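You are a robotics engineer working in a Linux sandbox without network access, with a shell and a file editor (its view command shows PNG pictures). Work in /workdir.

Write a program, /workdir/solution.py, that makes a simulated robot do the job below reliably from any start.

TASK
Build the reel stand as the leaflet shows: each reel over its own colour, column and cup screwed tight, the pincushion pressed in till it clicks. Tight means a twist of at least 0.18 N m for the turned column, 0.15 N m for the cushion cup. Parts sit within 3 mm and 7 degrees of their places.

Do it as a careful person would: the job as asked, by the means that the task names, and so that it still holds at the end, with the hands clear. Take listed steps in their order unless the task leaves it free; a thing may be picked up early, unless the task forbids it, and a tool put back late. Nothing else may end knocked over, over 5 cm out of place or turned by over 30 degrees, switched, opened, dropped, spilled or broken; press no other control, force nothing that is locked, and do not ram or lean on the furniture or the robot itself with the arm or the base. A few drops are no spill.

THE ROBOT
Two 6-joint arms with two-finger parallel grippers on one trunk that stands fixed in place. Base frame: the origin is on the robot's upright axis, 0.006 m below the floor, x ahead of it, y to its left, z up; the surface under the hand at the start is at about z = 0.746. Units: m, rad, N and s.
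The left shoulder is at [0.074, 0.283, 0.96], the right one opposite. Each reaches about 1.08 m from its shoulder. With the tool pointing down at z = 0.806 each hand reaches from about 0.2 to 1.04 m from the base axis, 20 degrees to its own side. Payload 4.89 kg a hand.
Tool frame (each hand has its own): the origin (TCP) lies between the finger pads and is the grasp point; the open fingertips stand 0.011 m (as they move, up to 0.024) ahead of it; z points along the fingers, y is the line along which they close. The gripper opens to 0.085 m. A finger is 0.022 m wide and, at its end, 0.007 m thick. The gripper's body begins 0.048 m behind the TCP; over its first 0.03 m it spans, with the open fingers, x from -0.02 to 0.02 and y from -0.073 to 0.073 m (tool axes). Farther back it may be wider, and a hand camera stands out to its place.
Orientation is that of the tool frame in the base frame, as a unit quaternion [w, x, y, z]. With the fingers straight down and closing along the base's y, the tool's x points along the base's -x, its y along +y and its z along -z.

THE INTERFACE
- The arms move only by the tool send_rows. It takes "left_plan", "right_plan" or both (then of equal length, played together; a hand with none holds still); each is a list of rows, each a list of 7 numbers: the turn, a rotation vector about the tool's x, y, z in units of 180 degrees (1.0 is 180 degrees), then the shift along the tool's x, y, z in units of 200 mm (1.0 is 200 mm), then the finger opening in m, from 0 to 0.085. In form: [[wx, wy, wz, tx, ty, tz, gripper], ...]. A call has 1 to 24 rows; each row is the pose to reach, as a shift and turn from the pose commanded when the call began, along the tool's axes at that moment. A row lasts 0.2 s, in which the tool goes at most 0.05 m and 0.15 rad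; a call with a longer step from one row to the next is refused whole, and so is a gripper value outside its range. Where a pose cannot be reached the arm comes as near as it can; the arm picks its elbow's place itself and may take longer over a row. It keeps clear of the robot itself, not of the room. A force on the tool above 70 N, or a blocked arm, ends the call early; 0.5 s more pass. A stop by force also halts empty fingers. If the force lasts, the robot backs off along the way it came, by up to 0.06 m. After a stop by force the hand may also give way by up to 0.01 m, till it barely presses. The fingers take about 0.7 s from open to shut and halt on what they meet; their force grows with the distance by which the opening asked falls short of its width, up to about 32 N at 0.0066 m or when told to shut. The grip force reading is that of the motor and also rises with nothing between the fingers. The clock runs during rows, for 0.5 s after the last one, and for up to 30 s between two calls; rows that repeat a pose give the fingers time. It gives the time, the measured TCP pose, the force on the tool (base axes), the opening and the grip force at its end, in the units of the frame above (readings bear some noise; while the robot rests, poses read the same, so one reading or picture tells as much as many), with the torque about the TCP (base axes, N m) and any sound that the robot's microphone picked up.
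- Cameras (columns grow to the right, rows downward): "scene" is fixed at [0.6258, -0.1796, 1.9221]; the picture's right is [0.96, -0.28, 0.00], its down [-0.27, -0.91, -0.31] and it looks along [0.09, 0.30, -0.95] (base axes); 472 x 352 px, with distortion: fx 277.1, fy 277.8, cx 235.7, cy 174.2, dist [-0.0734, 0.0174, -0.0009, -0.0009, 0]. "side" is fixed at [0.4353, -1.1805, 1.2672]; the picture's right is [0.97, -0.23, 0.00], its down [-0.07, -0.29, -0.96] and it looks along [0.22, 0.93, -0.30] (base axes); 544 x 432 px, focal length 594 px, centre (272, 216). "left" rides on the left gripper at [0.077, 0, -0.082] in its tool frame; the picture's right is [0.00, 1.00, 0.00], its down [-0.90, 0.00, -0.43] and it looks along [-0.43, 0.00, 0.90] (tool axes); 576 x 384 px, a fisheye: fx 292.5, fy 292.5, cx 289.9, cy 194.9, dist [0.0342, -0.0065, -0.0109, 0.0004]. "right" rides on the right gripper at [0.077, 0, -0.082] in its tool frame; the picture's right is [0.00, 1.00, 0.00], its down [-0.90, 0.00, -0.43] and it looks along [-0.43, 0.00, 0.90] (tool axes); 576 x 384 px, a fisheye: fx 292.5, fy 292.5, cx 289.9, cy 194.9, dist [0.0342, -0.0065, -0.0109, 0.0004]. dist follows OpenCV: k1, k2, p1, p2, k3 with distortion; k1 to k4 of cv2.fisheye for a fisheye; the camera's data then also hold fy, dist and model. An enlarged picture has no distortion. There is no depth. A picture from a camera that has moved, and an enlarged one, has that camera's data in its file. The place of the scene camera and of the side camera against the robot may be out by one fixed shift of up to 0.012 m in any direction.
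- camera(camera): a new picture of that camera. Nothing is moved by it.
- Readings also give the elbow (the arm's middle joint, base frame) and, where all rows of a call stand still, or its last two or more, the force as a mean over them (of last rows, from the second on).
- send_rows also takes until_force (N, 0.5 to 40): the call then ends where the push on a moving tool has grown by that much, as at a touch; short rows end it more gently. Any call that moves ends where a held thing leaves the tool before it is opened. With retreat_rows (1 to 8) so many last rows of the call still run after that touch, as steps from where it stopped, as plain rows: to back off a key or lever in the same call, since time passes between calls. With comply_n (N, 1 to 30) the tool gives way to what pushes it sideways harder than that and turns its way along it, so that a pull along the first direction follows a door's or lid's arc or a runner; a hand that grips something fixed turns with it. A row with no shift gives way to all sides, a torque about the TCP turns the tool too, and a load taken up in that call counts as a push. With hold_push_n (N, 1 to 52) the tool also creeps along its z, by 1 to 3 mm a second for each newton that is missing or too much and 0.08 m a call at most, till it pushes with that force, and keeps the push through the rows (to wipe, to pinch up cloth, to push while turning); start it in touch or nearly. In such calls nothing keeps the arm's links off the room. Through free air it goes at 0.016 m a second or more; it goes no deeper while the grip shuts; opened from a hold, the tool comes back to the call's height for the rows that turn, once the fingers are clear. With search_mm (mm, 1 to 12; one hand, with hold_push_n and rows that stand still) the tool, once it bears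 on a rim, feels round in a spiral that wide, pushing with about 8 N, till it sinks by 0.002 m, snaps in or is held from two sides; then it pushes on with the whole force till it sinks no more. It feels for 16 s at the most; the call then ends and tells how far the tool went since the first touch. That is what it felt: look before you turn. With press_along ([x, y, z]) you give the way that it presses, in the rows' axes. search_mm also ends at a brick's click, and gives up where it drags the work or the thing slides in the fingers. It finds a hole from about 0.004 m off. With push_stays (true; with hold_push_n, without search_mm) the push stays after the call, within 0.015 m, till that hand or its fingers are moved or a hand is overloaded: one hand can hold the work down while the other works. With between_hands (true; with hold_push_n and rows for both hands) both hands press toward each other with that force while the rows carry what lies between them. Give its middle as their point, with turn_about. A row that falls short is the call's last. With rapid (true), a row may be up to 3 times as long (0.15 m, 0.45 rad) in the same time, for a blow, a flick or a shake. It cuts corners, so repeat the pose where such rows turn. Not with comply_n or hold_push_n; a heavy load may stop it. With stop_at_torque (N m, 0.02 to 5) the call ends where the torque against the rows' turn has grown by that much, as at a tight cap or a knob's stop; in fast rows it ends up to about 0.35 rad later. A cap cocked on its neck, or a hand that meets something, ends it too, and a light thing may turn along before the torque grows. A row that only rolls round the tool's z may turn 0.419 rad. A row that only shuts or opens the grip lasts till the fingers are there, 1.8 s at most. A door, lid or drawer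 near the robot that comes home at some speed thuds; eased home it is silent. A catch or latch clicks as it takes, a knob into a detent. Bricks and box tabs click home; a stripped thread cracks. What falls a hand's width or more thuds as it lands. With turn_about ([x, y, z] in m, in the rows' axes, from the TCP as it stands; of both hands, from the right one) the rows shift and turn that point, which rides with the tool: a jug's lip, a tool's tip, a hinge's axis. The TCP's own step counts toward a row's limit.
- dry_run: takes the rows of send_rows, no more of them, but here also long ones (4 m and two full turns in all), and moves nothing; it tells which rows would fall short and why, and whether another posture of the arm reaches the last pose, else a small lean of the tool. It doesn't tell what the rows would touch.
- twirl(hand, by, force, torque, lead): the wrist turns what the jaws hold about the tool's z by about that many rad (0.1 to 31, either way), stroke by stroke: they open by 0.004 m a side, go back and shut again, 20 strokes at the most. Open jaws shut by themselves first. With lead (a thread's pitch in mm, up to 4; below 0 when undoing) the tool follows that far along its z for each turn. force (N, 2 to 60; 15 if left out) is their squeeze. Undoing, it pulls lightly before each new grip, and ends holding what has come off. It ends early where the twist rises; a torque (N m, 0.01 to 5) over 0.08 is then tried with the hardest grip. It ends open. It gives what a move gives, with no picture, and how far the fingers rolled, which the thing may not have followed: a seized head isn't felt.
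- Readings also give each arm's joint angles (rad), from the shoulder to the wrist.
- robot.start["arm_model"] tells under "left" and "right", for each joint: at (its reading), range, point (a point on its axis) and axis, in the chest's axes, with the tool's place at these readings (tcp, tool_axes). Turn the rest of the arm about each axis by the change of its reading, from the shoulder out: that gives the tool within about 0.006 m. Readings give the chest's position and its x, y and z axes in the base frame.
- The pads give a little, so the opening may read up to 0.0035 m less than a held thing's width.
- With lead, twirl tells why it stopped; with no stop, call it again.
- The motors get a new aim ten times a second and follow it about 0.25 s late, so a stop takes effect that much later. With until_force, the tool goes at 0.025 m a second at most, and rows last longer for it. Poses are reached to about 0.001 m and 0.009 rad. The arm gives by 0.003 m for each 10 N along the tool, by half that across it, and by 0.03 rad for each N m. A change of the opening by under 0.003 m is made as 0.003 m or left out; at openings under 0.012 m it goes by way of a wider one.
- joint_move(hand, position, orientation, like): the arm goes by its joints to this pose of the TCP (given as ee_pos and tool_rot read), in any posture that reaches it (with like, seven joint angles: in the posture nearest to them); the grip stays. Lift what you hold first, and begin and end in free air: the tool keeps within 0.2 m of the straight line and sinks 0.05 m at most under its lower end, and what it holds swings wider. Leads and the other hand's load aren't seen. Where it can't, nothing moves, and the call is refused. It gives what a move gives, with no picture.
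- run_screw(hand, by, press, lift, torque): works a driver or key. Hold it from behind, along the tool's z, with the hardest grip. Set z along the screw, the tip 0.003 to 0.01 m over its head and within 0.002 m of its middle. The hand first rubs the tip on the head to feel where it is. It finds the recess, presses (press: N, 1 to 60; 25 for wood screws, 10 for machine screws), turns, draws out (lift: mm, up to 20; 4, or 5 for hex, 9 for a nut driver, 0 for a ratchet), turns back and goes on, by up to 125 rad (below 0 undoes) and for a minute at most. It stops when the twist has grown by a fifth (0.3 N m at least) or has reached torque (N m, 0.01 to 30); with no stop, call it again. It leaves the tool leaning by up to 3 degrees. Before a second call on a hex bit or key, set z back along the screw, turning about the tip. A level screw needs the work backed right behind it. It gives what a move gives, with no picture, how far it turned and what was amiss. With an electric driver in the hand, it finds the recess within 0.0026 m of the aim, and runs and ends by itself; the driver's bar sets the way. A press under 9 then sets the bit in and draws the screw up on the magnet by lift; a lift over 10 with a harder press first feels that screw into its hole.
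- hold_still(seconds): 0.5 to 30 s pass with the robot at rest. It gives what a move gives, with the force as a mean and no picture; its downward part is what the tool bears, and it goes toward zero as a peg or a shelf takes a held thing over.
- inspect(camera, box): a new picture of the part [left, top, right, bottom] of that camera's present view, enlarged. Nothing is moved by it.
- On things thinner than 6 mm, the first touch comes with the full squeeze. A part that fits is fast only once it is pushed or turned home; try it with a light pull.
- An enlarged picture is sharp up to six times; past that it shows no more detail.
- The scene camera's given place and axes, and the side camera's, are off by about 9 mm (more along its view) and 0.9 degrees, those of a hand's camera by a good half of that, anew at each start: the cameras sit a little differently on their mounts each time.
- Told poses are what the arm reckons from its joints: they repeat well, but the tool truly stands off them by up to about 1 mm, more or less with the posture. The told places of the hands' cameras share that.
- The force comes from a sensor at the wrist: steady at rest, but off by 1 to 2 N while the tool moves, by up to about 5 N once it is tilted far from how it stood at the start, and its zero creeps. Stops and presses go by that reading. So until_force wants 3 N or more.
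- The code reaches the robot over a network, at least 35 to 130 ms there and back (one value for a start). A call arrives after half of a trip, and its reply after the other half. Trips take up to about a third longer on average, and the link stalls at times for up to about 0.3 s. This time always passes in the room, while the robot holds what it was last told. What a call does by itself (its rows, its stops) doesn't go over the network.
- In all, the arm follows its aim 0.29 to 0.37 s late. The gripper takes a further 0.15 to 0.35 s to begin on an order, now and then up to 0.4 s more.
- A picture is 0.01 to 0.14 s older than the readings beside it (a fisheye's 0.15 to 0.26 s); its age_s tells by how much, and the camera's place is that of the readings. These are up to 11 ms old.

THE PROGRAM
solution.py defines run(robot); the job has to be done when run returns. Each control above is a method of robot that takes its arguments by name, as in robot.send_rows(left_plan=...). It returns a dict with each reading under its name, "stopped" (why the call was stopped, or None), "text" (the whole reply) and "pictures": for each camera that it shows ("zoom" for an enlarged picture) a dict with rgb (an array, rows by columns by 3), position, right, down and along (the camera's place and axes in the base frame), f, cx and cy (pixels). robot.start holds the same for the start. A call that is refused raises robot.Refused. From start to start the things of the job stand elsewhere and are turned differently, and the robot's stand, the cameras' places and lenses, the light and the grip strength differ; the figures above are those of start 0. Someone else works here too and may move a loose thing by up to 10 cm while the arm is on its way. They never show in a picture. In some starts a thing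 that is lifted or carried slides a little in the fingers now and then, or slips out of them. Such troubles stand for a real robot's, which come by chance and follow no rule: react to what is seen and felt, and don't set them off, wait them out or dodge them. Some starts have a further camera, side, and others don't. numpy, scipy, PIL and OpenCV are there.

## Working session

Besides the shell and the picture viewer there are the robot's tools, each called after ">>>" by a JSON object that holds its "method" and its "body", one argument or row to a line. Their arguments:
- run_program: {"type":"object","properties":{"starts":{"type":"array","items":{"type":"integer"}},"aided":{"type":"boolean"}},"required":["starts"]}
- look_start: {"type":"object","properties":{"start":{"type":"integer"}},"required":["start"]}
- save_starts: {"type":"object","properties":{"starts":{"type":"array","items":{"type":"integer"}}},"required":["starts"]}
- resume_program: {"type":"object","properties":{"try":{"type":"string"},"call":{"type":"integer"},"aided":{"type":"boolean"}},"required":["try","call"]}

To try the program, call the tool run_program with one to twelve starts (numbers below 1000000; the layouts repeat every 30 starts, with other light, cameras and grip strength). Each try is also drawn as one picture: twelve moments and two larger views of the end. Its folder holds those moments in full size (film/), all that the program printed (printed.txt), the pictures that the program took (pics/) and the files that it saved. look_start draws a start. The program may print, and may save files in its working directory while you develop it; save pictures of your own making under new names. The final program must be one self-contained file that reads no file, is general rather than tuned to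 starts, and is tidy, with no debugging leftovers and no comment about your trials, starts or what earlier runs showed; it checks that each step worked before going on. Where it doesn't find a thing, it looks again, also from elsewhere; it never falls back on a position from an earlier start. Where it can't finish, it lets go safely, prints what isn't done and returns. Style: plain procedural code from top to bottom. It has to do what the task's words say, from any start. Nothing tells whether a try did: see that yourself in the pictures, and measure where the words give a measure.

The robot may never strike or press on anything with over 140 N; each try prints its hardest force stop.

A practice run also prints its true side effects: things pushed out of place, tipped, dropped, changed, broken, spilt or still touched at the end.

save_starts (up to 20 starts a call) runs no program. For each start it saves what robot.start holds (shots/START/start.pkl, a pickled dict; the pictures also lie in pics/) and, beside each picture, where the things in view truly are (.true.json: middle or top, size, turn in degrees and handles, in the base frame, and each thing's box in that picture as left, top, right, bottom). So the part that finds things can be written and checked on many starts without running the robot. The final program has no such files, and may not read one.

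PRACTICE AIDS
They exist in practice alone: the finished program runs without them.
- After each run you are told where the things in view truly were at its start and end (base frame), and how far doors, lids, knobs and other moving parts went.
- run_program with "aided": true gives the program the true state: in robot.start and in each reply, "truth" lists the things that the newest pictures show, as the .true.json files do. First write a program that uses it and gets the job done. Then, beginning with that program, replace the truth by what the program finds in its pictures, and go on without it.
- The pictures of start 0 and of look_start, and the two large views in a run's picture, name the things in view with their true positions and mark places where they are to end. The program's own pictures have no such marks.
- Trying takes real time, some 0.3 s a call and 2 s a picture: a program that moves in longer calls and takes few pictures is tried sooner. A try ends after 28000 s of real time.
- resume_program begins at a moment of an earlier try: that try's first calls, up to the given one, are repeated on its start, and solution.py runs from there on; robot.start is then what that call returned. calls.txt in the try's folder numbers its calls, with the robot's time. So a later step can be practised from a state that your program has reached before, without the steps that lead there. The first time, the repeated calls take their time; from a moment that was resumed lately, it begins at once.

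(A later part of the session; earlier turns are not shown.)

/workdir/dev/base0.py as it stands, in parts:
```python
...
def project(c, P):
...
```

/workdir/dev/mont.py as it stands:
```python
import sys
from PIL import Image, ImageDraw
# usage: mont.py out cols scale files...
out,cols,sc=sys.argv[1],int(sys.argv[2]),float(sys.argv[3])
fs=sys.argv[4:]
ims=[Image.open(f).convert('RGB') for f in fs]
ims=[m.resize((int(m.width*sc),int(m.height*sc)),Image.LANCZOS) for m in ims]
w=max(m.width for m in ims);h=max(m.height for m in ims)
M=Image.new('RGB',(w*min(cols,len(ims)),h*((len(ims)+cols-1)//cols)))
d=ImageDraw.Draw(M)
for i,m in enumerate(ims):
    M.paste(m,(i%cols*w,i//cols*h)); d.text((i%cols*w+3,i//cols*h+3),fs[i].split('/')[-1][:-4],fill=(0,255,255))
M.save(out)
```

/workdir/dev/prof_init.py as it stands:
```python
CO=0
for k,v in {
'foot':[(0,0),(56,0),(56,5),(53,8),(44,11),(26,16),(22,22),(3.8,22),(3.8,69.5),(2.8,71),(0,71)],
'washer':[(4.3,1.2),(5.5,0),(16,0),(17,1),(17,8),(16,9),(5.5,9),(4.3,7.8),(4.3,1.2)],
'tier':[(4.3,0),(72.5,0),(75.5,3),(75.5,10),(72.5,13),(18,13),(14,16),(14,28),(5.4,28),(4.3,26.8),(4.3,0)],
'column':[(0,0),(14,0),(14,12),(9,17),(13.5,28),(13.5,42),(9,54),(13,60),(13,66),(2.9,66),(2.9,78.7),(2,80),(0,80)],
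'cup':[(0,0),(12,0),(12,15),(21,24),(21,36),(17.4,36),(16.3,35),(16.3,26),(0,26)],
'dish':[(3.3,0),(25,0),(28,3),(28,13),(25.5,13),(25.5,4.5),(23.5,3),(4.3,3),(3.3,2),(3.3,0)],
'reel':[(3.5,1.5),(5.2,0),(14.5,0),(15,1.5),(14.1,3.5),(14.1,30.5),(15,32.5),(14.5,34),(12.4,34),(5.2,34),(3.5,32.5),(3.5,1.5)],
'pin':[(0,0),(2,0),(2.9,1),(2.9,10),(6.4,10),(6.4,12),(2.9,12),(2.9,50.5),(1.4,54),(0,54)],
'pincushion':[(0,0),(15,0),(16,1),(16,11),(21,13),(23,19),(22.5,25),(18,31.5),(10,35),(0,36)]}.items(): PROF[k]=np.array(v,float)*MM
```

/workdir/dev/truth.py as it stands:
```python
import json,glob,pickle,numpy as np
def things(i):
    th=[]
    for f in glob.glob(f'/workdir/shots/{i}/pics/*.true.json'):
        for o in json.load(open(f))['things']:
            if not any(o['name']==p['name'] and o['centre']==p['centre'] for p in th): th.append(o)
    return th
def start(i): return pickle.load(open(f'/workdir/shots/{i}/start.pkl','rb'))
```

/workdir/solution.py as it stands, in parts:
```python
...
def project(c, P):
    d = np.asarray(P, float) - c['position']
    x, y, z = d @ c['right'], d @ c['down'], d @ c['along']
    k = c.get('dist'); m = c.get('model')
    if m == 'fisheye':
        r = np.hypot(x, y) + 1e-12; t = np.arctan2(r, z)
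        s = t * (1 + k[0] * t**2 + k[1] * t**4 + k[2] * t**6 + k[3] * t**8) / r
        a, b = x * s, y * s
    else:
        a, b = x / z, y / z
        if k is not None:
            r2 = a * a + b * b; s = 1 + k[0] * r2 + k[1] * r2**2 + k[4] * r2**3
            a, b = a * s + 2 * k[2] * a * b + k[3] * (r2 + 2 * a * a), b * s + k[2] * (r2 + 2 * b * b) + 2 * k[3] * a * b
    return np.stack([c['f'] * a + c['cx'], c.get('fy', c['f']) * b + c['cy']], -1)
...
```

View /workdir/pics/a.png

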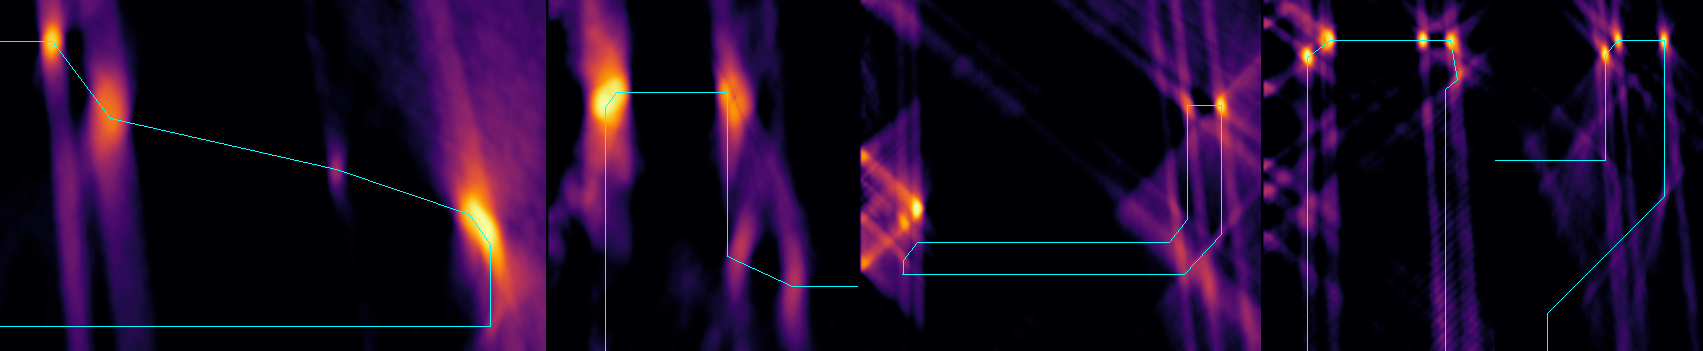

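```bash
cd /workdir; sed -i "s/^'tier'.*/'tier':[(4.4,0),(72.5,0),(75.5,3),(75.5,10),(72.5,13),(19,13),(15,16),(15,27),(14,28),(5.4,28),(4.4,27),(4.4,0)],/; s/^'dish'.*/'dish':[(3.4,0),(26,0),(28,2),(28,13),(25.4,13),(24.3,5),(4.4,5),(3.4,4),(3.4,0)],/; s/^'foot'.*/'foot':[(0,0),(55.8,0),(55.8,6),(54,9),(44,12),(26.4,16),(22,22),(3.8,22),(3.8,69.5),(2.9,71),(0,71)],/; s/^'reel'.*/'reel':[(3.5,1.3),(5.2,0),(14.5,0),(15,2.7),(14.1,3.8),(14.1,30.2),(15,31.3),(14.5,34),(12.4,34),(5.2,34),(3.5,32.7),(3.5,1.3)],/" dev/prof_init.py; python3 dev/prof.py | grep -A1 "^foot\|^tier\|^dish\|^reel\|^left"
cat > /tmp/o.py <<'E'
import sys; sys.path.insert(0,'/workdir/dev')
from truth import *; from base0 import project
import cv2,time
np.set_printoptions(suppress=True,precision=3,linewidth=200)
out,_=pickle.load(open('/workdir/runs/006_start8/views.pkl','rb'))
for o in out[6:]:
    p,R=o['pose']; w=p-.242*R[:,2]; s=1 if o['hand']=='left' else -1
    rho=np.hypot(w[0]-.06,w[1]-.42*s)
    if rho<.24: print(o['tag'],w,round(rho,3),o['q'])
for i in range(34):
    th=things(i); pins=[o for o in th if o['name']=='reel pin']; a=np.radians(pins[0]['yaw']+90);c,s=np.cos(a),np.sin(a)
    b=np.mean([p['centre'] for p in pins],0)[:2]-[c*.07+s*.18,s*.07-c*.18]
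    cam=start(i)['pictures']['scene']; t=time.time()
    X,Y=np.meshgrid(np.arange(.1,1.4,.006),np.arange(-1.1,1.1,.006),indexing='ij')
    m=cv2.remap(cam['rgb'],project(cam,np.stack([X,Y,0*X+.755],-1)).astype('f4'),None,1).min(2).astype('f4')
    x,y=np.meshgrid(*[np.arange(-83,84)*.006]*2,indexing='ij');res=[]
    for an in np.radians(np.arange(-60,61,1.5)):
        d=np.maximum(abs(x*np.cos(an)+y*np.sin(an))-.135,abs(y*np.cos(an)-x*np.sin(an))-.42)
        sc=cv2.matchTemplate(cv2.copyMakeBorder(m,83,83,83,83,0),(d<0).astype('f4'),cv2.TM_CCOEFF_NORMED,mask=(d<.04).astype('f4'))
        sc=np.nan_to_num(sc,posinf=0,neginf=0)*(m>0)
        k=np.unravel_index(sc.argmax(),sc.shape);res.append((sc[k],X[k],Y[k],an))
    r=max(res);print(i,np.array([r[0],r[1]-b[0],r[2]-b[1],np.degrees(r[3]-a)]),end='; ')
print(time.time()-t)
E
python3 /tmp/o.py
```

```text
left [ 0.45 -0.07  0.27] [-2.67 -3.95 -1.84]
right [-0.38  0.54 -0.3 ] [-0.2  -0.7  -9.76]
foot [395.17  -3.57 755.15] [0.54 0.61 0.6  0.52 0.52 0.54 0.62 0.62 0.62 0.54 0.53 0.56] dmax [0.42 0.27 0.4 ]
    [(0.0, -0.0), (55.6, -0.0), (55.6, 6.3), (54.0, 8.7), (43.8, 12.1), (26.7, 16.3), (21.9, 22.0), (3.8, 22.0), (3.8, 69.2), (3.0, 71.0), (0.0, 71.0)]
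--
tier [603.33 388.77 755.17] [0.76 0.76 0.78 0.72 0.64 0.56] dmax [0.13 0.33 0.33]
    [(4.4, -0.0), (72.6, -0.0), (75.6, 3.0), (75.6, 10.0), (72.6, 13.0), (18.9, 13.0), (15.0, 16.1), (15.0, 27.0), (13.9, 28.0), (5.3, 28.0), (4.4, 26.8), (4.4, 0.0)]
--
dish [408.71 304.37 754.49] [0.93 0.8  0.73 0.74 0.73 0.74] dmax [0.35 0.23 0.4 ]
    [(3.4, -0.0), (25.4, 0.0), (27.9, 3.0), (27.9, 13.0), (25.3, 13.0), (24.4, 5.0), (4.4, 5.0), (3.5, 3.9), (3.5, 0.0)]
reel [ 454.48 -410.6   754.27] [0.84 0.88 0.88 0.87 0.88 0.88] dmax [0.42 0.08 0.19]
    [(3.5, 1.3), (5.2, 0.0), (14.7, 0.0), (15.0, 2.8), (14.1, 4.3), (14.1, 30.2), (15.0, 31.0), (14.5, 34.0), (12.4, 34.0), (5.2, 34.0), (3.5, 32.7), (3.5, 1.3)]
washer [0.265 0.323 1.111] 0.226 [-0.192, -0.592, 0.0, 2.768, 2.395, 1.21, -1.117]
washer [0.265 0.323 1.111] 0.226 [-0.192, -0.592, 0.0, 2.768, 2.395, 1.21, -1.117]
washer [0.264 0.321 1.111] 0.227 [-0.183, -0.586, 0.0, 2.77, 2.412, 1.215, -1.087]
washer [0.264 0.321 1.111] 0.227 [-0.183, -0.586, 0.0, 2.77, 2.412, 1.215, -1.087]
dish [0.256 0.44  1.112] 0.197 [-0.846, -0.887, 0.0, 2.756, 1.855, 1.019, -1.632]
dish [0.256 0.44  1.112] 0.198 [-0.846, -0.887, 0.0, 2.756, 1.855, 1.019, -1.632]
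dish [0.256 0.438 1.112] 0.196 [-0.84, -0.895, 0.0, 2.761, 1.866, 1.019, -1.604]
dish [0.254 0.436 1.112] 0.195 [-0.84, -0.908, 0.0, 2.765, 1.869, 1.019, -1.585]
cup [0.279 0.467 1.113] 0.224 [-0.853, -0.62, 0.0, 2.766, 2.349, 1.197, -1.203]
cup [0.279 0.466 1.113] 0.224 [-0.848, -0.621, 0.0, 2.768, 2.358, 1.201, -1.178]
cup [0.279 0.461 1.113] 0.223 [-0.829, -0.614, 0.0, 2.773, 2.393, 1.215, -1.114]
0 [ 0.624  0.439 -0.354 -8.   ]; 1 [ 0.731 -0.01  -0.014 -0.5  ]; 2 [ 0.828  0.002 -0.007  0.   ]; 3 [ 0.7    0.008 -0.009  0.   ]; 4 [  0.655   0.466  -0.265 -12.   ]; 5 [ 0.646  0.006 -0.018  0.5  ]; 6 [ 0.618  0.047 -0.076  0.5  ]; 7 [ 0.553 -0.009  0.008  0.   ]; 8 [ 0.705  0.022 -0.019  0.   ]; 9 [ 0.651  0.025 -0.148  0.5  ]; 10 [ 0.599  0.496  0.073 12.   ]; 11 [ 0.576  0.015 -0.122 -0.5  ]; 12 [ 0.68  -0.007 -0.089 -1.   ]; 13 [ 0.668  0.005 -0.001 -1.   ]; 14 [ 0.673  0.008 -0.042 -1.   ]; 15 [ 0.716 -0.023 -0.047  0.5  ]; 16 [ 0.568  0.514 -0.327 -8.   ]; 17 [ 0.682  0.013 -0.01  -0.5  ]; 18 [ 0.638  0.016 -0.001  1.   ]; 19 [0.684 0.025 0.02  2.   ]; 20 [ 0.594  0.004 -0.143  0.5  ]; 21 [ 0.634 -0.005  0.022 -0.5  ]; 22 [ 0.647 -0.005 -0.037  0.5  ]; 23 [  0.613   0.549  -0.147 -32.   ]; 24 [ 0.663  0.023 -0.055 -0.5  ]; 25 [ 0.644 -0.007 -0.02  -1.   ]; 26 [ 0.536  0.517  0.361 13.   ]; 27 [ 0.668  0.023 -0.028 -0.5  ]; 28 [ 0.697 -0.003 -0.022 -1.5  ]; 29 [ 0.616 -0.006 -0.045  1.5  ]; 30 [ 0.609  0.439 -0.168 -8.   ]; 31 [0.537 0.494 0.496 1.   ]; 32 [ 0.735 -0.004 -0.043 -1.5  ]; 33 [ 0.651 -0.028 -0.105  0.   ]; 1.31358003616333
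```

```bash
cd /workdir; cat > /tmp/o.py <<'E'
import sys; sys.path.insert(0,'/workdir/dev')
from truth import *; from base0 import project
import cv2,time
np.set_printoptions(suppress=True,precision=3,linewidth=200)
for i in range(34):
    th=things(i); pins=[o for o in th if o['name']=='reel pin']; a=np.radians(pins[0]['yaw']+90);c,s=np.cos(a),np.sin(a)
    b=np.mean([p['centre'] for p in pins],0)[:2]-[c*.07+s*.18,s*.07-c*.18]
    cam=start(i)['pictures']['scene']; t=time.time()
    g=np.arange(-240,241)*.005
    X,Y=np.meshgrid(g+.7,g)
    m=cv2.remap(cam['rgb'].astype('f4'),project(cam,np.stack([X,Y,0*X+.755],-1)).astype('f4'),None,1,borderValue=(np.nan,)*3)
    m=np.log(m[...,1:].mean(2)+10);res=[]
    for an in np.arange(-60,61,1.):
        M=cv2.getRotationMatrix2D((240,240),an,1)
        w=cv2.warpAffine(m,M,m.shape,borderValue=np.nan)
        gx=cv2.blur(np.nan_to_num(np.tanh(6*(np.roll(w,-2,1)-np.roll(w,2,1)))),(1,168))
        gy=cv2.blur(np.nan_to_num(np.tanh(6*(np.roll(w,-3,0)-np.roll(w,3,0)))),(54,1))
        sc=cv2.blur(np.roll(gx,27,1)-np.roll(gx,-27,1)+np.roll(gy,84,0)-np.roll(gy,-84,0),(3,3))/4
        k=np.unravel_index(sc.argmax(),sc.shape);p=(cv2.invertAffineTransform(M)@[k[1],k[0],1]-240)*.005
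        res.append((sc[k],p[0]+.7,p[1],np.radians(an)))
    r=max(res);r2=max(q[0] for q in res if abs(q[3]-r[3])>.15);print(i,np.array([r[0],r2,r[1]-b[0],r[2]-b[1],np.degrees(r[3]-a)]),end='; ')
print(time.time()-t)
E
python3 /tmp/o.py
```

```text
0 [ 0.86   0.568 -0.005 -0.004  0.   ]; 1 [ 0.888  0.449 -0.01  -0.002  0.   ]; 2 [0.855 0.439 0.004 0.003 0.   ]; 3 [ 0.729  0.448  0.007 -0.002  0.   ]; 4 [ 0.905  0.451  0.029 -0.027  1.   ]; 5 [ 0.903  0.477  0.003 -0.015  2.   ]; 6 [ 0.736  0.595 -0.004 -0.006  0.   ]; 7 [ 0.736  0.485 -0.011  0.013  0.   ]; 8 [ 0.824  0.46   0.019 -0.005  0.   ]; 9 [ 0.919  0.423 -0.011 -0.004  0.   ]; 10 [ 0.82   0.496 -0.003  0.012  0.   ]; 11 [ 0.752  0.468 -0.005  0.009  0.   ]; 12 [ 0.856  0.443  0.004 -0.007  0.   ]; 13 [0.778 0.557 0.007 0.011 0.   ]; 14 [ 0.768  0.447  0.005  0.019 -1.   ]; 15 [ 0.833  0.449 -0.02   0.012  0.   ]; 16 [0.646 0.432 0.008 0.021 0.   ]; 17 [0.852 0.549 0.01  0.004 0.   ]; 18 [0.817 0.462 0.017 0.007 1.   ]; 19 [0.853 0.473 0.023 0.026 1.   ]; 20 [ 0.775  0.469  0.013 -0.024  0.   ]; 21 [ 0.784  0.431 -0.008  0.034 -1.   ]; 22 [ 0.709  0.463 -0.01  -0.043  0.   ]; 23 [ 0.633  0.425  0.103 -0.152  0.   ]; 24 [ 0.717  0.459  0.019 -0.017  0.   ]; 25 [ 0.722  0.476 -0.008 -0.023 -1.   ]; 26 [ 0.659  0.443 -0.031 -0.106 -1.   ]; 27 [ 0.954  0.433  0.023 -0.024  0.   ]; 28 [ 0.747  0.399 -0.002 -0.008 -1.   ]; 29 [ 0.618  0.444  0.377 -0.274  1.   ]; 30 [ 0.862  0.426  0.011 -0.007  0.   ]; 31 [ 0.566  0.403 -0.002 -0.102  0.   ]; 32 [ 0.876  0.452 -0.009 -0.022  0.   ]; 33 [ 0.649  0.406 -0.016 -0.014  0.   ]; 0.37483763694763184
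```

```bash
cd /workdir; for k in 20 35 60; do sed "s/m=np.log(m\[...,1:\].mean(2)+10)/m=m.min(2)\/6\/$k/; s/;print(i,np.array/\n    if np.hypot(r[1]-b[0],r[2]-b[1])>.045 or r[0]-r2<.13: print(i,np.array/" /tmp/o.py > /tmp/o2.py; python3 /tmp/o2.py; done; python3 dev/mont.py pics/a.png 4 .9 shots/{23,26,29,31}/pics/000_scene.png
```

```text
23 [ 0.705  0.478  0.103 -0.157 -1.   ]; 29 [ 0.638  0.476  0.373 -0.278  2.   ]; 31 [ 0.596  0.443 -0.002 -0.102  0.   ]; 0.38904309272766113
6 [ 0.692  0.591 -0.002 -0.01   0.   ]; 23 [ 0.628  0.405  0.103 -0.152  0.   ]; 26 [ 0.583  0.381 -0.032 -0.111 -1.   ]; 29 [ 0.566  0.395 -0.036 -0.165  0.   ]; 31 [ 0.556  0.386 -0.002 -0.102  0.   ]; 0.41079258918762207
6 [ 0.597  0.534  0.003 -0.007  0.   ]; 23 [ 0.513  0.322  0.103 -0.152  0.   ]; 26 [ 0.48   0.309 -0.032 -0.111 -1.   ]; 29 [ 0.475  0.327 -0.036 -0.165  0.   ]; 31 [ 0.482  0.324 -0.002 -0.102  0.   ]; 0.39592957496643066
```

View /workdir/pics/a.png

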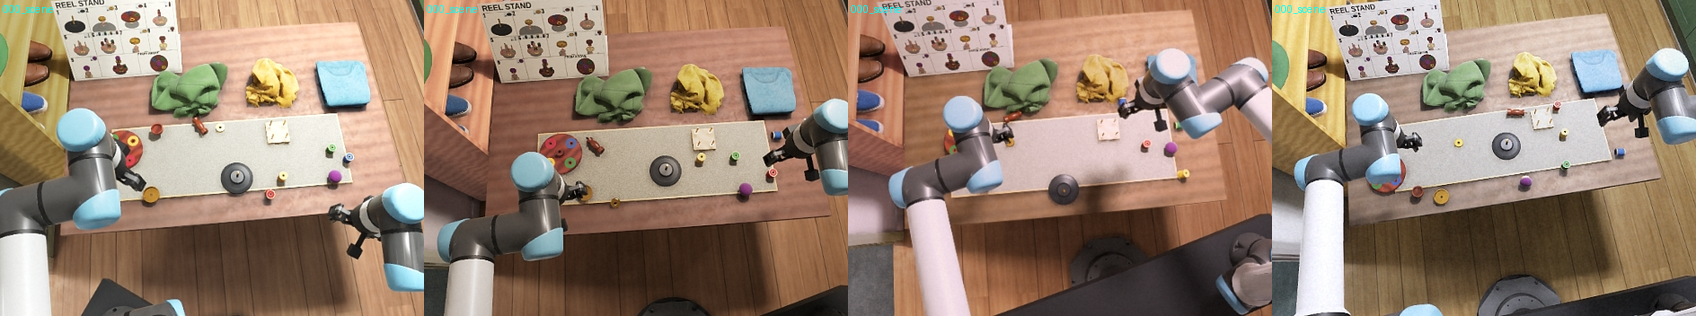

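```bash
cd /workdir; cat > dev/p0_shapes.py <<'E'
"""Builds the reel stand: foot, washer, tier, column, pins, reels, dish, cup, pincushion.

Every part is a turned shape. Its pose is found by fitting that shape's edges to enlarged
pictures of the hand cameras. Poses are 4 x 4 matrices in the base frame; a part's frame has
its origin in the middle of its underside and z along its axis.
"""
import cv2
import numpy as np
from scipy.spatial.transform import Rotation

MM = 0.001
UP = np.array([0.0, 0.0, 1.0])
SIDE = {"left": 1, "right": -1}
COLOURS = ("blue", "green", "yellow", "red")
PINS = ("first pin", "second pin", "third pin", "fourth pin")
REELS = tuple(colour + " reel" for colour in COLOURS)
PARTS = ("foot", "washer", "tier", "column") + PINS + REELS + ("dish", "cup", "pincushion")

# Half sections as (radius, height) in mm, and the material of each face between two corners:
# iron, brass, wood, cream, thread, velvet, or "-" where the colour tells nothing.
PROFILES = {
    "foot": ([(0, 0), (55.6, 0), (55.6, 6.3), (54, 8.7), (43.8, 12), (26.6, 16.2), (21.9, 22),
              (3.8, 22), (3.8, 69.3), (3, 71), (0, 71)], "iiiiiiibbb"),
    "washer": ([(4.5, 1), (5.4, 0), (15.9, 0), (16.9, 1), (16.9, 8), (15.9, 9), (5.4, 9),
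                (4.5, 8), (4.5, 1)], "bbbbbbb-"),
    "tier": ([(4.4, 0), (72.6, 0), (75.6, 3), (75.6, 10), (72.6, 13), (18.9, 13), (15, 16),
              (15, 27), (13.9, 28), (5.3, 28), (4.4, 27), (4.4, 0)], "wwwwwwwww--"),
    "column": ([(0, 0), (13.9, 0), (13.9, 12), (8.9, 17), (13.4, 28), (13.4, 42), (8.9, 54),
                (12.9, 60), (12.9, 66), (2.9, 66), (2.9, 78.6), (2, 80), (0, 80)], "wwwwwwwwwbbb"),
    "pin": ([(0, 0), (2, 0), (2.9, 1.2), (2.9, 10), (6.4, 10), (6.4, 12), (2.9, 12), (2.9, 50.5),
             (1.4, 54), (0, 54)], "bbbbbbbbb"),
    "reel": ([(3.5, 1.3), (5.2, 0), (12.4, 0), (14.5, 0), (15, 3), (14.1, 3.8), (14.1, 30.2),
              (15, 31), (14.5, 34), (12.4, 34), (5.2, 34), (3.5, 32.7), (3.5, 1.3)], "ctcc-t-cctc-"),
    "dish": ([(3.5, 0), (25.4, 0), (27.9, 3), (27.9, 13), (25.3, 13), (24.4, 5), (4.4, 5),
              (3.5, 4), (3.5, 0)], "bbbbbbb-"),
    "cup": ([(0, 0), (11.9, 0), (11.9, 15), (20.9, 24), (20.9, 36), (17.4, 36), (16.4, 35),
             (16.4, 27), (0, 27)], "wwwwwwww"),
    "pincushion": ([(0, 0), (14.7, 0), (15.9, 1.3), (15.9, 11), (21.4, 13.3), (23, 18.7),
                    (22.9, 24.5), (18.9, 31.4), (10, 35), (0, 36)], "cccvvvvvv"),
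}
SMOOTH_CORNERS = {"column": (4, 5), "pincushion": (4, 5, 6, 7, 8)}
SAME_BOTH_WAYS_UP = ("washer", "reel")
# Angles in degrees between a part's axis and the vertical at which it may be found resting.
RESTING_TILTS = {
    "foot": (0, 10), "washer": (0, 20, 34), "tier": (0,), "column": (0, 91), "pin": (0, 95),
    "reel": (0, 20, 90), "dish": (0, 14, 180), "cup": (0, 20, 70, 180),
    "pincushion": (0, 20, 69, 150, 180),
}
SPOTS = 51.7 * MM * np.array([[1, 0, 0], [0, 1, 0], [-1, 0, 0], [0, -1, 0]]) + 13 * MM * UP

# Boxes as (low corner, high corner) in the board's frame: origin in the middle of its top,
# x across it away from the robot.
BOARD = ((-0.135, -0.42, -0.05), (0.135, 0.42, 0.0))
PIN_BLOCK = ((0.03, -0.22, -0.05), (0.11, -0.14, 0.0118))
TABLE = ((-0.24, -0.6, -0.8), (0.6, 0.6, -0.01))
KEEP_OUT = (((0.22, -0.6, -0.1), (0.6, 0.3, 0.05)), ((0.32, 0.1, -0.1), (0.7, 0.7, 0.4)),
            ((0.01, 0.62, -0.8), (1.5, 1.5, 1.5)), ((-2.0, 0.96, -0.8), (2.0, 2.0, 1.5)))
ROUGH_BOARD_HEIGHT = 0.752

TOOL_LENGTH = 0.242
CLEAR_VIEW = np.array([-0.28, 0.0, 0.96])

state = {}


# ---------------------------------------------------------------- geometry

def unit(v):
    return v / np.maximum(np.linalg.norm(v, axis=-1, keepdims=True), 1e-12)


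def dot(a, b):
    return (a * b).sum(-1)


def angle_between(a, b):
    return np.degrees(np.arccos(np.clip(dot(a, b), -1, 1)))


def frame(rotation=np.eye(3), origin=np.zeros(3)):
    count = np.broadcast_shapes(np.shape(rotation)[:-2], np.shape(origin)[:-1])
    pose = np.zeros(count + (4, 4))
    pose[..., :3, :3], pose[..., :3, 3], pose[..., 3, 3] = rotation, origin, 1
    return pose


def turn(vector):
    vector = np.asarray(vector, float)
    return Rotation.from_rotvec(vector.reshape(-1, 3)).as_matrix().reshape(vector.shape + (3,))


def turn_vector(rotation):
    return Rotation.from_matrix(rotation).as_rotvec()


def spins(count):
    return turn(np.outer(np.arange(count) * 2 * np.pi / count, UP))


def tip_over(start, end):
    """The shortest rotation that takes one direction to another."""
    axis = unit(np.cross(start, end) + [1e-9, 0, 0])
    return turn(axis * np.radians(angle_between(start, end))[..., None])


def directions(tilt, count):
    return spins(count) @ np.array([np.sin(np.radians(tilt)), 0, np.cos(np.radians(tilt))])


def shifted(pose, shift):
    return frame(pose[..., :3, :3], pose[..., :3, 3] + shift)


def to_base(pose, points):
    if pose.ndim == 2:
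        return points @ pose[:3, :3].T + pose[:3, 3]
    return points @ pose[:, :3, :3].transpose(0, 2, 1) + pose[:, None, :3, 3]


def to_local(pose, points):
    return (points - pose[:3, 3]) @ pose[:3, :3]


def box_distance(box, points):
    outside = np.maximum(box[0] - points, points - box[1])
    return np.linalg.norm(np.maximum(outside, 0), axis=-1) + np.minimum(outside.max(-1), 0)


def box_hides(box, points, eye):
    crossings = (np.array(box)[:, None] - points) / (eye - points + 1e-12)
    enter, leave = crossings.min(0).max(-1), crossings.max(0).min(-1)
    return (enter < leave) & (leave > 0.005)


# ---------------------------------------------------------------- the parts' shapes

def circle(radius, height, count):
    outward = directions(90, count)
    return outward * radius + height * UP, outward


def make_shape(kind):
    """Edge circles, surface samples, a bounding point set and a distance map of one part."""
    profile, materials = np.array(PROFILES[kind][0]) * MM, PROFILES[kind][1]
    faces = np.diff(profile, axis=0)
    normals = unit(np.c_[faces[:, 1], -faces[:, 0]])
    rims, skin, skin_materials = [], [], []
    for i in range(1, len(profile) - 1):
        points, out = circle(*profile[i], int(16 + 1800 * profile[i, 0]))
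        before, after = (out * n[0] + UP * n[1] for n in normals[i - 1:i + 1])
        sharp = np.full(len(points), i not in SMOOTH_CORNERS.get(kind, ()))
        rims.append(np.c_[points, np.cross(UP, out), before, after, sharp])
    for spot in SPOTS if kind == "tier" else ():
        for radius, depth in ((19.3, 0), (9, 0), (3.2, 1)):
            points, out = circle(radius * MM, -depth * MM, int(16 + 1.8 * radius))
            rims.append(np.c_[points + spot, np.cross(UP, out), [[*UP, *UP, 1]] * len(points)])
    height, radius = profile[:, 1].max(), profile[:, 0].max()
    gap = max(radius / 8, 1.5 * MM)
    for corner, face, normal, material in zip(profile, faces, normals, materials):
        rings = int(np.linalg.norm(face) / gap + 0.5) if material != "-" else 0
        for r, z in corner + np.outer(np.arange(rings) + 0.5, face) / max(rings, 1):
            points, out = circle(r, z, int(3 + 4 * r / gap))
            skin.append(np.c_[points, out * normal[0] + UP * normal[1]])
            skin_materials += material * len(points)
    corners = profile[cv2.convexHull(profile.astype("f4"), returnPoints=False).ravel()]
    hull = np.vstack([circle(r, z, int(6 + 300 * r))[0] for r, z in corners if r > 0])
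    section = np.ones((1200, 800), "u1")
    cv2.fillPoly(section, [np.round(profile * 4000 + [0, 400]).astype("i4")], 0)
    distance = cv2.distanceTransform(section, cv2.DIST_L2, 0) / 4000
    return {"profile": profile, "faces": faces, "normals": normals, "rims": np.vstack(rims),
            "skin": np.vstack(skin), "materials": np.array(skin_materials), "hull": hull,
            "distance": distance, "height": height, "radius": radius,
            "size": np.linalg.norm(profile - [0, height / 2], axis=1).max()}


SHAPES = {kind: make_shape(kind) for kind in PROFILES}


def kind_of(name):
    return name.split()[-1]


def shape_of(name):
    return SHAPES[kind_of(name)]


def middle(name, pose):
    return pose[..., :3, 3] + pose[..., :3, 2] * shape_of(name)["height"] / 2


def pose_about(name, rotation, centre):
    return frame(rotation, centre - rotation[..., 2] * shape_of(name)["height"] / 2)


def tilt_of(pose):
    return angle_between(pose[..., :3, 2], UP)


def part_distance(name, pose, points):
    local = to_local(pose, points) * 4000
    column = np.minimum(np.hypot(local[..., 0], local[..., 1]) + 0.5, 799).astype(int)
    return shape_of(name)["distance"][np.clip(local[..., 2] + 400.5, 0, 1199).astype(int), column]


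def part_hides(name, pose, points, eye):
    """Which of the points' lines of sight run through one of the part's conical faces."""
    shape = shape_of(name)
    points, corner, face = to_local(pose, points), shape["profile"][:-1].T, shape["faces"].T
    sight = unit(to_local(pose, eye) - points)
    nr, nz = shape["normals"].T
    k, m = nr * corner[0] + nz * (corner[1] - points[:, 2:]), nz * sight[:, 2:]
    ss, ps, pp = (dot(a[:, :2], b[:, :2])[:, None]
                  for a, b in ((sight, sight), (points, sight), (points, points)))
    a, b, c = nr ** 2 * ss - m * m + 1e-15, nr ** 2 * ps + k * m, nr ** 2 * pp - k * k
    root = np.sqrt(np.maximum(b * b - a * c, 0))
    t = np.stack([root - b, -root - b]) / a
    r = np.sqrt(np.maximum(pp + 2 * ps * t + ss * t * t, 0)) - corner[0]
    z = points[:, 2:] + t * sight[:, 2:] - corner[1]
    along = (r * face[0] + z * face[1]) / (face ** 2).sum(0)
    return ((t > 0.3 * MM) & (along >= 0) & (along <= 1) & (abs(r * nr + z * nz) < 1e-6)).any((0, 2))


def part_edges(name, pose, eye):
    """Points and tangents of the creases and the silhouette that show from the eye."""
    shape, local_eye = shape_of(name), to_local(pose, eye)
    rims = shape["rims"]
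    before, after = (dot(rims[:, i:i + 3], local_eye - rims[:, :3]) > 0 for i in (6, 9))
    edges = [rims[np.where(rims[:, 12] > 0, before | after, before != after), :6]]
    span, bearing = np.hypot(*local_eye[:2]), np.arctan2(local_eye[1], local_eye[0])
    for corner, face, (nr, nz) in zip(shape["profile"], shape["faces"], shape["normals"]):
        graze = nr * corner[0] - nz * (local_eye[2] - corner[1])
        count = int(np.hypot(*face) / (1.2 * MM))
        if count and abs(graze) < abs(nr * span):
            section = corner + np.outer((np.arange(count) + 0.5) / count, face)
            for angle in bearing + np.arccos(graze / (nr * span)) * np.array([-1, 1]):
                plane = np.array([[np.cos(angle), np.sin(angle), 0], UP])
                edges.append(np.hstack([section @ plane, np.tile(unit(face @ plane), (count, 1))]))
    edges = np.vstack(edges)
    points, tangents = to_base(pose, edges[:, :3]), edges[:, 3:] @ pose[:3, :3].T
    shown = ~part_hides(name, pose, points, eye)
    return points[shown], tangents[shown]


def ground_height(points):
    board = state["board"]
    local = to_local(board, points)[..., :2]
    tops = [np.where(((local > low[:2]) & (local < high[:2])).all(-1), high[2], TABLE[1][2])
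            for low, high in (BOARD, PIN_BLOCK)]
    return board[2, 3] + np.maximum(*tops)


def resting(name, pose):
    """The pose raised or lowered till the part touches what is under it."""
    hull = to_base(pose, shape_of(name)["hull"])
    if kind_of(name) == "pin" and tilt_of(pose) < 20:
        return shifted(pose, (state["board"][2, 3] + 2 * MM - pose[2, 3]) * UP)
    return shifted(pose, (ground_height(hull) - hull[:, 2]).max() * UP)


E
cat > dev/p1_arms.py <<'E'
# ---------------------------------------------------------------- the arms

def command(tool, **arguments):
    state["reading"] = getattr(state["robot"], tool)(**arguments)
    return state["reading"]


def read(hand, what):
    return np.array(state["reading"][hand + "_" + what])


def tool_pose(hand):
    w, x, y, z = read(hand, "tool_rot")
    return frame(Rotation.from_quat([x, y, z, w]).as_matrix(), read(hand, "ee_pos"))


def fingertip(opening):
    """How far the fingertips stand ahead of the TCP; they swing on links of 57 mm."""
    return np.sqrt(0.057 ** 2 - (opening / 2 - 0.0061) ** 2) - 0.0338


def hand_spheres(opening):
    """The gripper and its camera as spheres (x, y, z, radius) in the tool frame."""
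    half, tip = opening / 2 / MM, fingertip(opening) / MM
    finger = [(x, half + 3.5, tip - z, 3.5) for x in (-7.5, 0, 7.5) for z in (3.5, 13, 24)]
    finger += [(x, half + y, tip - 0.5, 0.5) for x in (-10.5, 10.5) for y in (0.5, 6.5)]
    finger += [(x, half + 8, tip - z, 7) for x in (-4, 4) for z in (13, 23, 33)]
    finger += [(x, half + 8, tip - 45, 8) for x in (-12, 12)]
    finger += [(0, half + 21, tip - 52, 14), (0, half / 2 + 41, tip / 2 - 66, 14), (0, 57, -80, 16),
               (0, 12, -68, 20)]
    body = [(0, 0, -105, 41), (0, 0, -145, 44), (0, 0, -185, 48), (83, 0, -96, 23),
            (55, 0, -112, 13), (-50, 0, -85, 18), (-50, 0, -105, 18)]
    return np.vstack([finger, np.multiply(finger, (1, -1, 1, 1)), body]) * MM


def arm_layout(hand, poses):
    """The arm's posture at these tool poses: its links as spheres, the wrist's roll, the direction
    from which the roll counts, and the room left (m) before the arm is stretched or folded."""
    side, along = SIDE[hand], poses[:, :3, 2]
    shoulder = np.array([0.06, 0.42 * side, 0.96])
    wrist = poses[:, :3, 3] - TOOL_LENGTH * along
    x, y, _ = (wrist - shoulder).T
    heading = np.arctan2(y, x) + side * np.arcsin(np.minimum(0.134 / np.hypot(x, y), 1))
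    ahead = np.c_[np.cos(heading), np.sin(heading), 0 * heading]
    across = np.cross(UP, ahead)
    back = unit(np.cross(across, along))
    bend = wrist + 0.1 * back
    forward, rise = dot(bend - shoulder, ahead), (bend - shoulder)[:, 2]
    span = np.hypot(forward, rise)
    slope = np.arctan2(rise, forward) + np.arccos(np.minimum((0.0285 + span ** 2) / (0.85 * span), 1))
    elbow = shoulder + 0.425 * (ahead * np.cos(slope)[:, None] + UP * np.sin(slope)[:, None])
    forearm_end = bend + 0.127 * side * across
    centres = [wrist, bend, forearm_end, elbow - 0.13 * side * across]
    centres += [forearm_end + (elbow - forearm_end) * k / 5 for k in range(1, 6)]
    radii = np.tile([0.066, 0.064, 0.064, 0.08, 0.05, 0.05, 0.05, 0.05, 0.07], (len(poses), 1))
    roll = np.arctan2(dot(np.cross(back, poses[:, :3, 0]), along), dot(back, poses[:, :3, 0]))
    room = np.min([0.808 - span, span - 0.19, wrist[:, 0] - 0.25, 0.2 * (2.9 - abs(roll)),
                   0.3 * (0.92 - abs(dot(along, across)))], axis=0)
    return np.dstack([np.stack(centres, 1), radii]), roll, back, room


def sphere_clearance(spheres, ignore=()):
    """For each row of spheres, the least distance to the room and the parts."""
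    centres, radii = spheres[..., :3], spheres[..., 3]
    distance = np.full(radii.shape, 0.2)
    if "board" in state:
        local = to_local(state["board"], centres)
        for box in (BOARD, PIN_BLOCK, TABLE) + KEEP_OUT:
            distance = np.minimum(distance, box_distance(box, local))
    for name, pose in state["things"].items():
        offset = centres - middle(name, pose)
        near = dot(offset, offset) < (shape_of(name)["size"] + radii + 0.03) ** 2
        if name not in ignore and near.any():
            distance[near] = np.minimum(distance[near], part_distance(name, pose, centres[near]))
    return (distance - radii).min(-1)


def placed_spheres(poses, spheres):
    return np.dstack([to_base(poses, spheres[:, :3]), np.tile(spheres[:, 3], (len(poses), 1))])


def gap_between(spheres, others):
    offsets = spheres[:, :, None, :3] - others[:, None, :, :3]
    return (np.sqrt(dot(offsets, offsets)) - spheres[:, :, None, 3] - others[:, None, :, 3]).min((1, 2))


def clearance(hand, poses, opening, ignore=(), load=np.zeros((0, 3))):
    """The free distance round the hand, its load and its arm at each pose; -1 where out of reach."""
    arm, _, _, room = arm_layout(hand, poses)
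    free = np.full(len(poses), -1.0)
    reached = room > 0
    if reached.any():
        spheres = np.vstack([np.c_[load, np.zeros(len(load))], hand_spheres(opening)])
        gripper, arm = placed_spheres(poses[reached], spheres), arm[reached]
        free[reached] = np.min([sphere_clearance(gripper, ignore), sphere_clearance(arm) - 0.01,
                                gap_between(gripper[:, -7:], arm[:, [2, 4, 5, 6]])], axis=0)
    return free


def route(hand, goal):
    """The lowest free path from the tool's pose to the goal: up, across and down again."""
    ends = np.array([tool_pose(hand), goal])
    share = np.linspace(0, 1, 41)[:, None]
    weights = np.hstack([1 - share, share])
    along = unit(weights @ ends[:, :3, 2])
    points = weights @ (ends[:, :3, 3] - TOOL_LENGTH * ends[:, :3, 2]) + TOOL_LENGTH * along
    points[:, 2] = weights @ ends[:, 2, 3]
    roll = weights @ arm_layout(hand, ends)[1][:, None]
    back = arm_layout(hand, frame(tip_over(UP, along), points))[2]
    x_axis = back * np.cos(roll) + np.cross(along, back) * np.sin(roll)
    direct = frame(np.dstack([x_axis, np.cross(along, x_axis), along]), points)
    name, hold = state["held"].get(hand, (None, None))
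    load = to_base(hold, shape_of(name)["hull"]) if name else np.zeros((0, 3))
    at_ends = np.maximum(clearance(hand, ends, state["opening"][hand], [name], load), -0.01)
    for level in np.arange(points[:, 2].min(), points[:, 2].max() + 0.26, 0.02):
        lifts = np.maximum(level - points[:, 2:], 0) * UP
        path = np.concatenate([shifted(ends[0], lifts[0] * share[:-1:4]), shifted(direct, lifts),
                               shifted(ends[1], lifts[-1] * share[-5::-4])])
        from_ends = np.linalg.norm(path[:, None, :3, 3] - ends[:, :3, 3], axis=-1)
        wanted = np.minimum((at_ends - 0.002 + 0.05 * from_ends).min(1), 0.012)
        if (clearance(hand, path, state["opening"][hand], [name], load) >= wanted)[1:].all():
            return path
    return None


def send(hand, poses, **options):
    """Sends tool poses as rows, counted from the pose that the tool has now."""
    start = tool_pose(hand)
    for first in range(0, len(poses), 24):
        steps = np.linalg.inv(start) @ np.array(poses[first:first + 24])
        rows = np.c_[turn_vector(steps[:, :3, :3]) / np.pi, steps[:, :3, 3] / 0.2,
                     np.full(len(steps), state["opening"][hand])]
        stopped = command("send_rows", **{hand + "_plan": rows.tolist()}, **options)["stopped"]
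        if stopped:
            return stopped
        start = start @ steps[-1]
    return None


def follow(hand, path, step=0.045, **options):
    """Runs along a path, easing in and out, and settles. Gives the reason if it was stopped."""
    turns = turn_vector(path[:-1, :3, :3].transpose(0, 2, 1) @ path[1:, :3, :3])
    shifts = np.diff(path[:, :3, 3], axis=0)
    spans = np.maximum(np.linalg.norm(turns, axis=1) / 0.14, np.linalg.norm(shifts, axis=1) / step) + 1e-6
    marks = np.r_[0, np.cumsum(spans)]
    pace = np.r_[0.4, np.ones(max(int(np.ceil(marks[-1] - 1.15)), 0)), 0.55, 0.2, 0]
    reached = np.cumsum(pace) / pace.sum() * marks[-1]
    leg = np.minimum(np.searchsorted(marks, reached) - 1, len(spans) - 1)
    share = ((reached - marks[leg]) / spans[leg])[:, None]
    return send(hand, frame(path[leg, :3, :3] @ turn(turns[leg] * share),
                            path[leg, :3, 3] + shifts[leg] * share), **options)


def go_straight(hand, goal, step=0.02, **options):
    return follow(hand, np.array([tool_pose(hand), goal]), step, **options)


def set_fingers(hand, opening):
    if opening != state["opening"][hand]:
        state["opening"][hand] = float(opening)
        send(hand, [tool_pose(hand)] * 4)


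def park_pose(hand):
    return frame(np.diag([-1.0, 1.0, -1.0]), np.array([0.36, 0.44 * SIDE[hand], 1.06]))


def travel(hand, goal):
    """Moves through free air, with the other arm parked. Tells whether the tool got there."""
    if state["working"] not in (None, hand):
        travel(state["working"], park_pose(state["working"]))
    state["working"] = hand
    path = route(hand, goal)
    if path is None or follow(hand, path):
        return False
    return np.linalg.norm(tool_pose(hand)[:3, 3] - goal[:3, 3]) < 0.004


E
cat > dev/p2_pictures.py <<'E'
# ---------------------------------------------------------------- pictures

def make_view(picture, hand=None):
    axes = np.c_[picture["right"], picture["down"], picture["along"]]
    view = dict(picture, hand=hand, blurred={},
                told=frame(Rotation.from_matrix(axes).as_matrix(), np.array(picture["position"])))
    if hand:
        view.update(tool=tool_pose(hand), opening=float(read(hand, "opening")))
    return view


def camera_pose(view):
    return view["told"] @ state["camera_error"].get(view["hand"], np.eye(4))


def eye_of(view):
    return camera_pose(view)[:3, 3]


def project(view, points):
    local = to_local(camera_pose(view), points)
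    flat = local[..., :2] / np.maximum(local[..., 2:], 0.001)
    if view.get("dist") is not None:
        k, r = view["dist"], np.linalg.norm(flat, axis=-1, keepdims=True) + 1e-9
        if view["model"] == "fisheye":
            flat = flat * np.arctan(r) / r * np.polyval([*k[::-1], 1], np.arctan(r) ** 2)
        else:
            flat = flat * np.polyval([k[4], k[1], k[0], 1], np.minimum(r, 1.3) ** 2)
    return flat * [view["f"], view.get("fy", view["f"])] + [view["cx"], view["cy"]]


def sample(view, points, blur=1.0):
    """The picture's colours at a 2-D array of points; NaN outside the picture."""
    if blur not in view["blurred"]:
        view["blurred"][blur] = cv2.GaussianBlur(view["rgb"].astype("f4"), (0, 0), blur)
    pixels = np.clip(project(view, points), -9, 9999).astype("f4")
    return cv2.remap(view["blurred"][blur], pixels, None, cv2.INTER_LINEAR, borderValue=(np.nan,) * 3)


def in_sight(view, points, screens):
    """Which points lie in the picture and behind neither the fingers nor the screening parts."""
    pixels, eye = project(view, points), eye_of(view)
    shown = ((pixels > 4) & (pixels < np.array(view["rgb"].shape[1::-1]) - 5)).all(1)
    half, tip = view["opening"] / 2 - 0.0005, fingertip(view["opening"]) + 0.001
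    local, local_eye = to_local(view["tool"], points), to_local(view["tool"], eye)
    for box in (((-0.012, half, tip - 0.04), (0.012, half + 0.016, tip)),
                ((-0.02, half - 0.001, -0.06), (0.02, half + 0.035, tip - 0.037)),
                ((-0.02, 0, -0.08), (0.02, 0.07, -0.044))):
        for mirror in ((1, 1, 1), (1, -1, 1)):
            shown &= ~box_hides(box, local * mirror, local_eye * mirror)
    for name, pose in screens.items():
        offset = np.cross(middle(name, pose) - points, unit(eye - points))
        near = shown & (dot(offset, offset) < shape_of(name)["size"] ** 2)
        if near.any():
            shown[near] = ~part_hides(name, pose, points[near], eye)
    return shown


def enlarge(hand, target, radius):
    """An enlarged picture of the ball round the target, from where the hand is now."""
    lens = dict(state["lens"][hand])
    lens["told"] = tool_pose(hand) @ np.linalg.inv(lens["tool"]) @ lens["told"]
    facing = tip_over(UP, unit(target - eye_of(lens)))
    pixels = project(lens, target + radius * directions(90, 12) @ facing.T)
    size = np.array(lens["rgb"].shape[1::-1])
    low = np.clip(pixels.min(0), 0, size - 40)
    box = np.r_[low, np.clip(pixels.max(0), low + 40, size)].astype(int).tolist()
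    return make_view(state["robot"].inspect(camera=hand, box=box)["pictures"]["zoom"], hand)


def effort(hand, poses):
    """Roughly the seconds that the hand needs to get to each pose."""
    now = tool_pose(hand)
    roll = arm_layout(hand, np.concatenate([now[None], poses]))[1]
    swing = np.radians(angle_between(poses[:, :3, 2], now[:3, 2]))
    return (np.linalg.norm(poses[:, :3, 3] - now[:3, 3], axis=1) / 0.3
            + np.hypot(swing, roll[1:] - roll[0]) / 0.7 + 4 * (hand != state["working"]))


def look(target, radius, distance, hands=tuple(SIDE), slant=25, earlier=(), ignore=(), roll=0):
    """Takes a hand camera to a free place that sees the target at about this slant from the
    vertical, from another direction than the earlier views, and gives an enlarged picture."""
    toward_eye = np.vstack([directions(tilt, count) for tilt, count in
                            ((0, 1), (12, 6), (24, 12), (36, 12), (48, 12), (60, 12))])
    sight_lines = target + toward_eye[:, None] * np.linspace(0.03, distance, 12)[:, None]
    hidden = sphere_clearance(np.dstack([sight_lines, np.zeros(sight_lines.shape[:2])]), ignore) < 0.012
    price = abs(angle_between(toward_eye, UP) - slant) / 6 + 12 * hidden
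    for view in earlier:
        price += np.maximum(42 - angle_between(toward_eye, unit(eye_of(view) - target)), 0) / 2
    rotations = tip_over(UP, -toward_eye)[:, None] @ spins(12) @ tip_over(CLEAR_VIEW, UP)
    choices = []
    for hand in hands:
        lens = state["lens"][hand]
        origins = target + distance * toward_eye[:, None] - rotations @ to_local(lens["tool"], eye_of(lens))
        poses = frame(rotations, origins).reshape(-1, 4, 4)
        _, rolls, _, room = arm_layout(hand, poses)
        cost = (np.repeat(price, 12) + effort(hand, poses) + (4 if roll else 0.6) * abs(rolls - roll)
                + 1000 * (room < 0.01))
        best = np.argsort(cost)[:150]
        free = clearance(hand, poses[best], state["opening"][hand])
        choices += [(cost[i], hand, poses[i]) for i in best[free > 0.02]]
    for _, hand, pose in sorted(choices, key=lambda choice: choice[0])[:8]:
        if travel(hand, pose):
            return enlarge(hand, target, radius)
    return None


def find_board(views, height, cell):
    """The pose of the bright board in a plan view laid together from the views, and a score to 1."""
    half = int(1.1 / cell)
    steps = np.arange(-half, half + 1) * cell
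    grid = np.dstack([*np.meshgrid(steps + 0.7, steps), np.full((len(steps),) * 2, height)])
    plan = np.fmax.reduce([np.log(sample(view, grid, 0.5)[..., 1:].mean(2) + 10) for view in views])
    wide, long = (round(size / cell) for size in BOARD[1][:2])
    best = (-1, None)
    for angle in np.arange(-60, 60.1, 1.0):
        warp = cv2.getRotationMatrix2D((half, half), angle, 1)
        turned = cv2.warpAffine(plan, warp, plan.shape, borderValue=np.nan)
        score = 0
        for axis, size, window, weight in ((1, wide, (1, 2 * long), 0.32), (0, long, (2 * wide, 1), 0.18)):
            step = np.nan_to_num(np.tanh(6 * (np.roll(turned, -2, axis) - np.roll(turned, 2, axis))))
            step = cv2.blur(step, window)
            score = score + weight * (np.roll(step, size, axis) - np.roll(step, -size, axis))
        _, peak, _, place = cv2.minMaxLoc(cv2.blur(score, (3, 3)))
        if peak > best[0]:
            x, y = (cv2.invertAffineTransform(warp) @ [*place, 1] - half) * cell
            best = (peak, frame(turn(np.radians(angle) * UP), np.array([x + 0.7, y, height])))
    return best


def survey_places():
    places = [(x * (-1) ** row, y, 0) for row, y in enumerate(np.linspace(0.43, -0.43, 5))
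              for x in (-0.11, 0.11)]
    return to_base(state["board"], np.array(places) - [0.01, 0, 0])


E
cat > dev/x_survey.py <<'E'
import pickle
def run(robot):
    state.update(robot=robot, reading=robot.start, things={}, held={}, camera_error={}, working=None, opening={h: .085 for h in SIDE})
    state['lens'] = {h: make_view(robot.start['pictures'][h], h) for h in SIDE}
    truth = list(robot.start['truth'])
    for h in SIDE:
        state['working'] = None
        travel(h, park_pose(h))
    state['working'] = None
    r = robot.camera(camera='scene'); truth += r.get('truth', [])
    scene = make_view(r['pictures']['scene'])
    sc, state['board'] = find_board([scene], ROUGH_BOARD_HEIGHT, .005)
    views = []
    for p in survey_places():
        v = look(p, .17, .42, slant=15)
        views.append(v)
    print(round(sc, 2), state['board'][:3, 3].round(3), ''.join(v['hand'][0] if v else '-' for v in views))
    for v in views + [scene]:
        if v: v['blurred'] = {}
    pickle.dump(dict(views=views, scene=scene, board=state['board'], truth=truth, lens=state['lens']), open('survey.pkl', 'wb'))
E
cat dev/p0_shapes.py dev/p1_arms.py dev/p2_pictures.py dev/x_survey.py > solution.py; python3 -c "import solution"
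```

```text
(no output)
```

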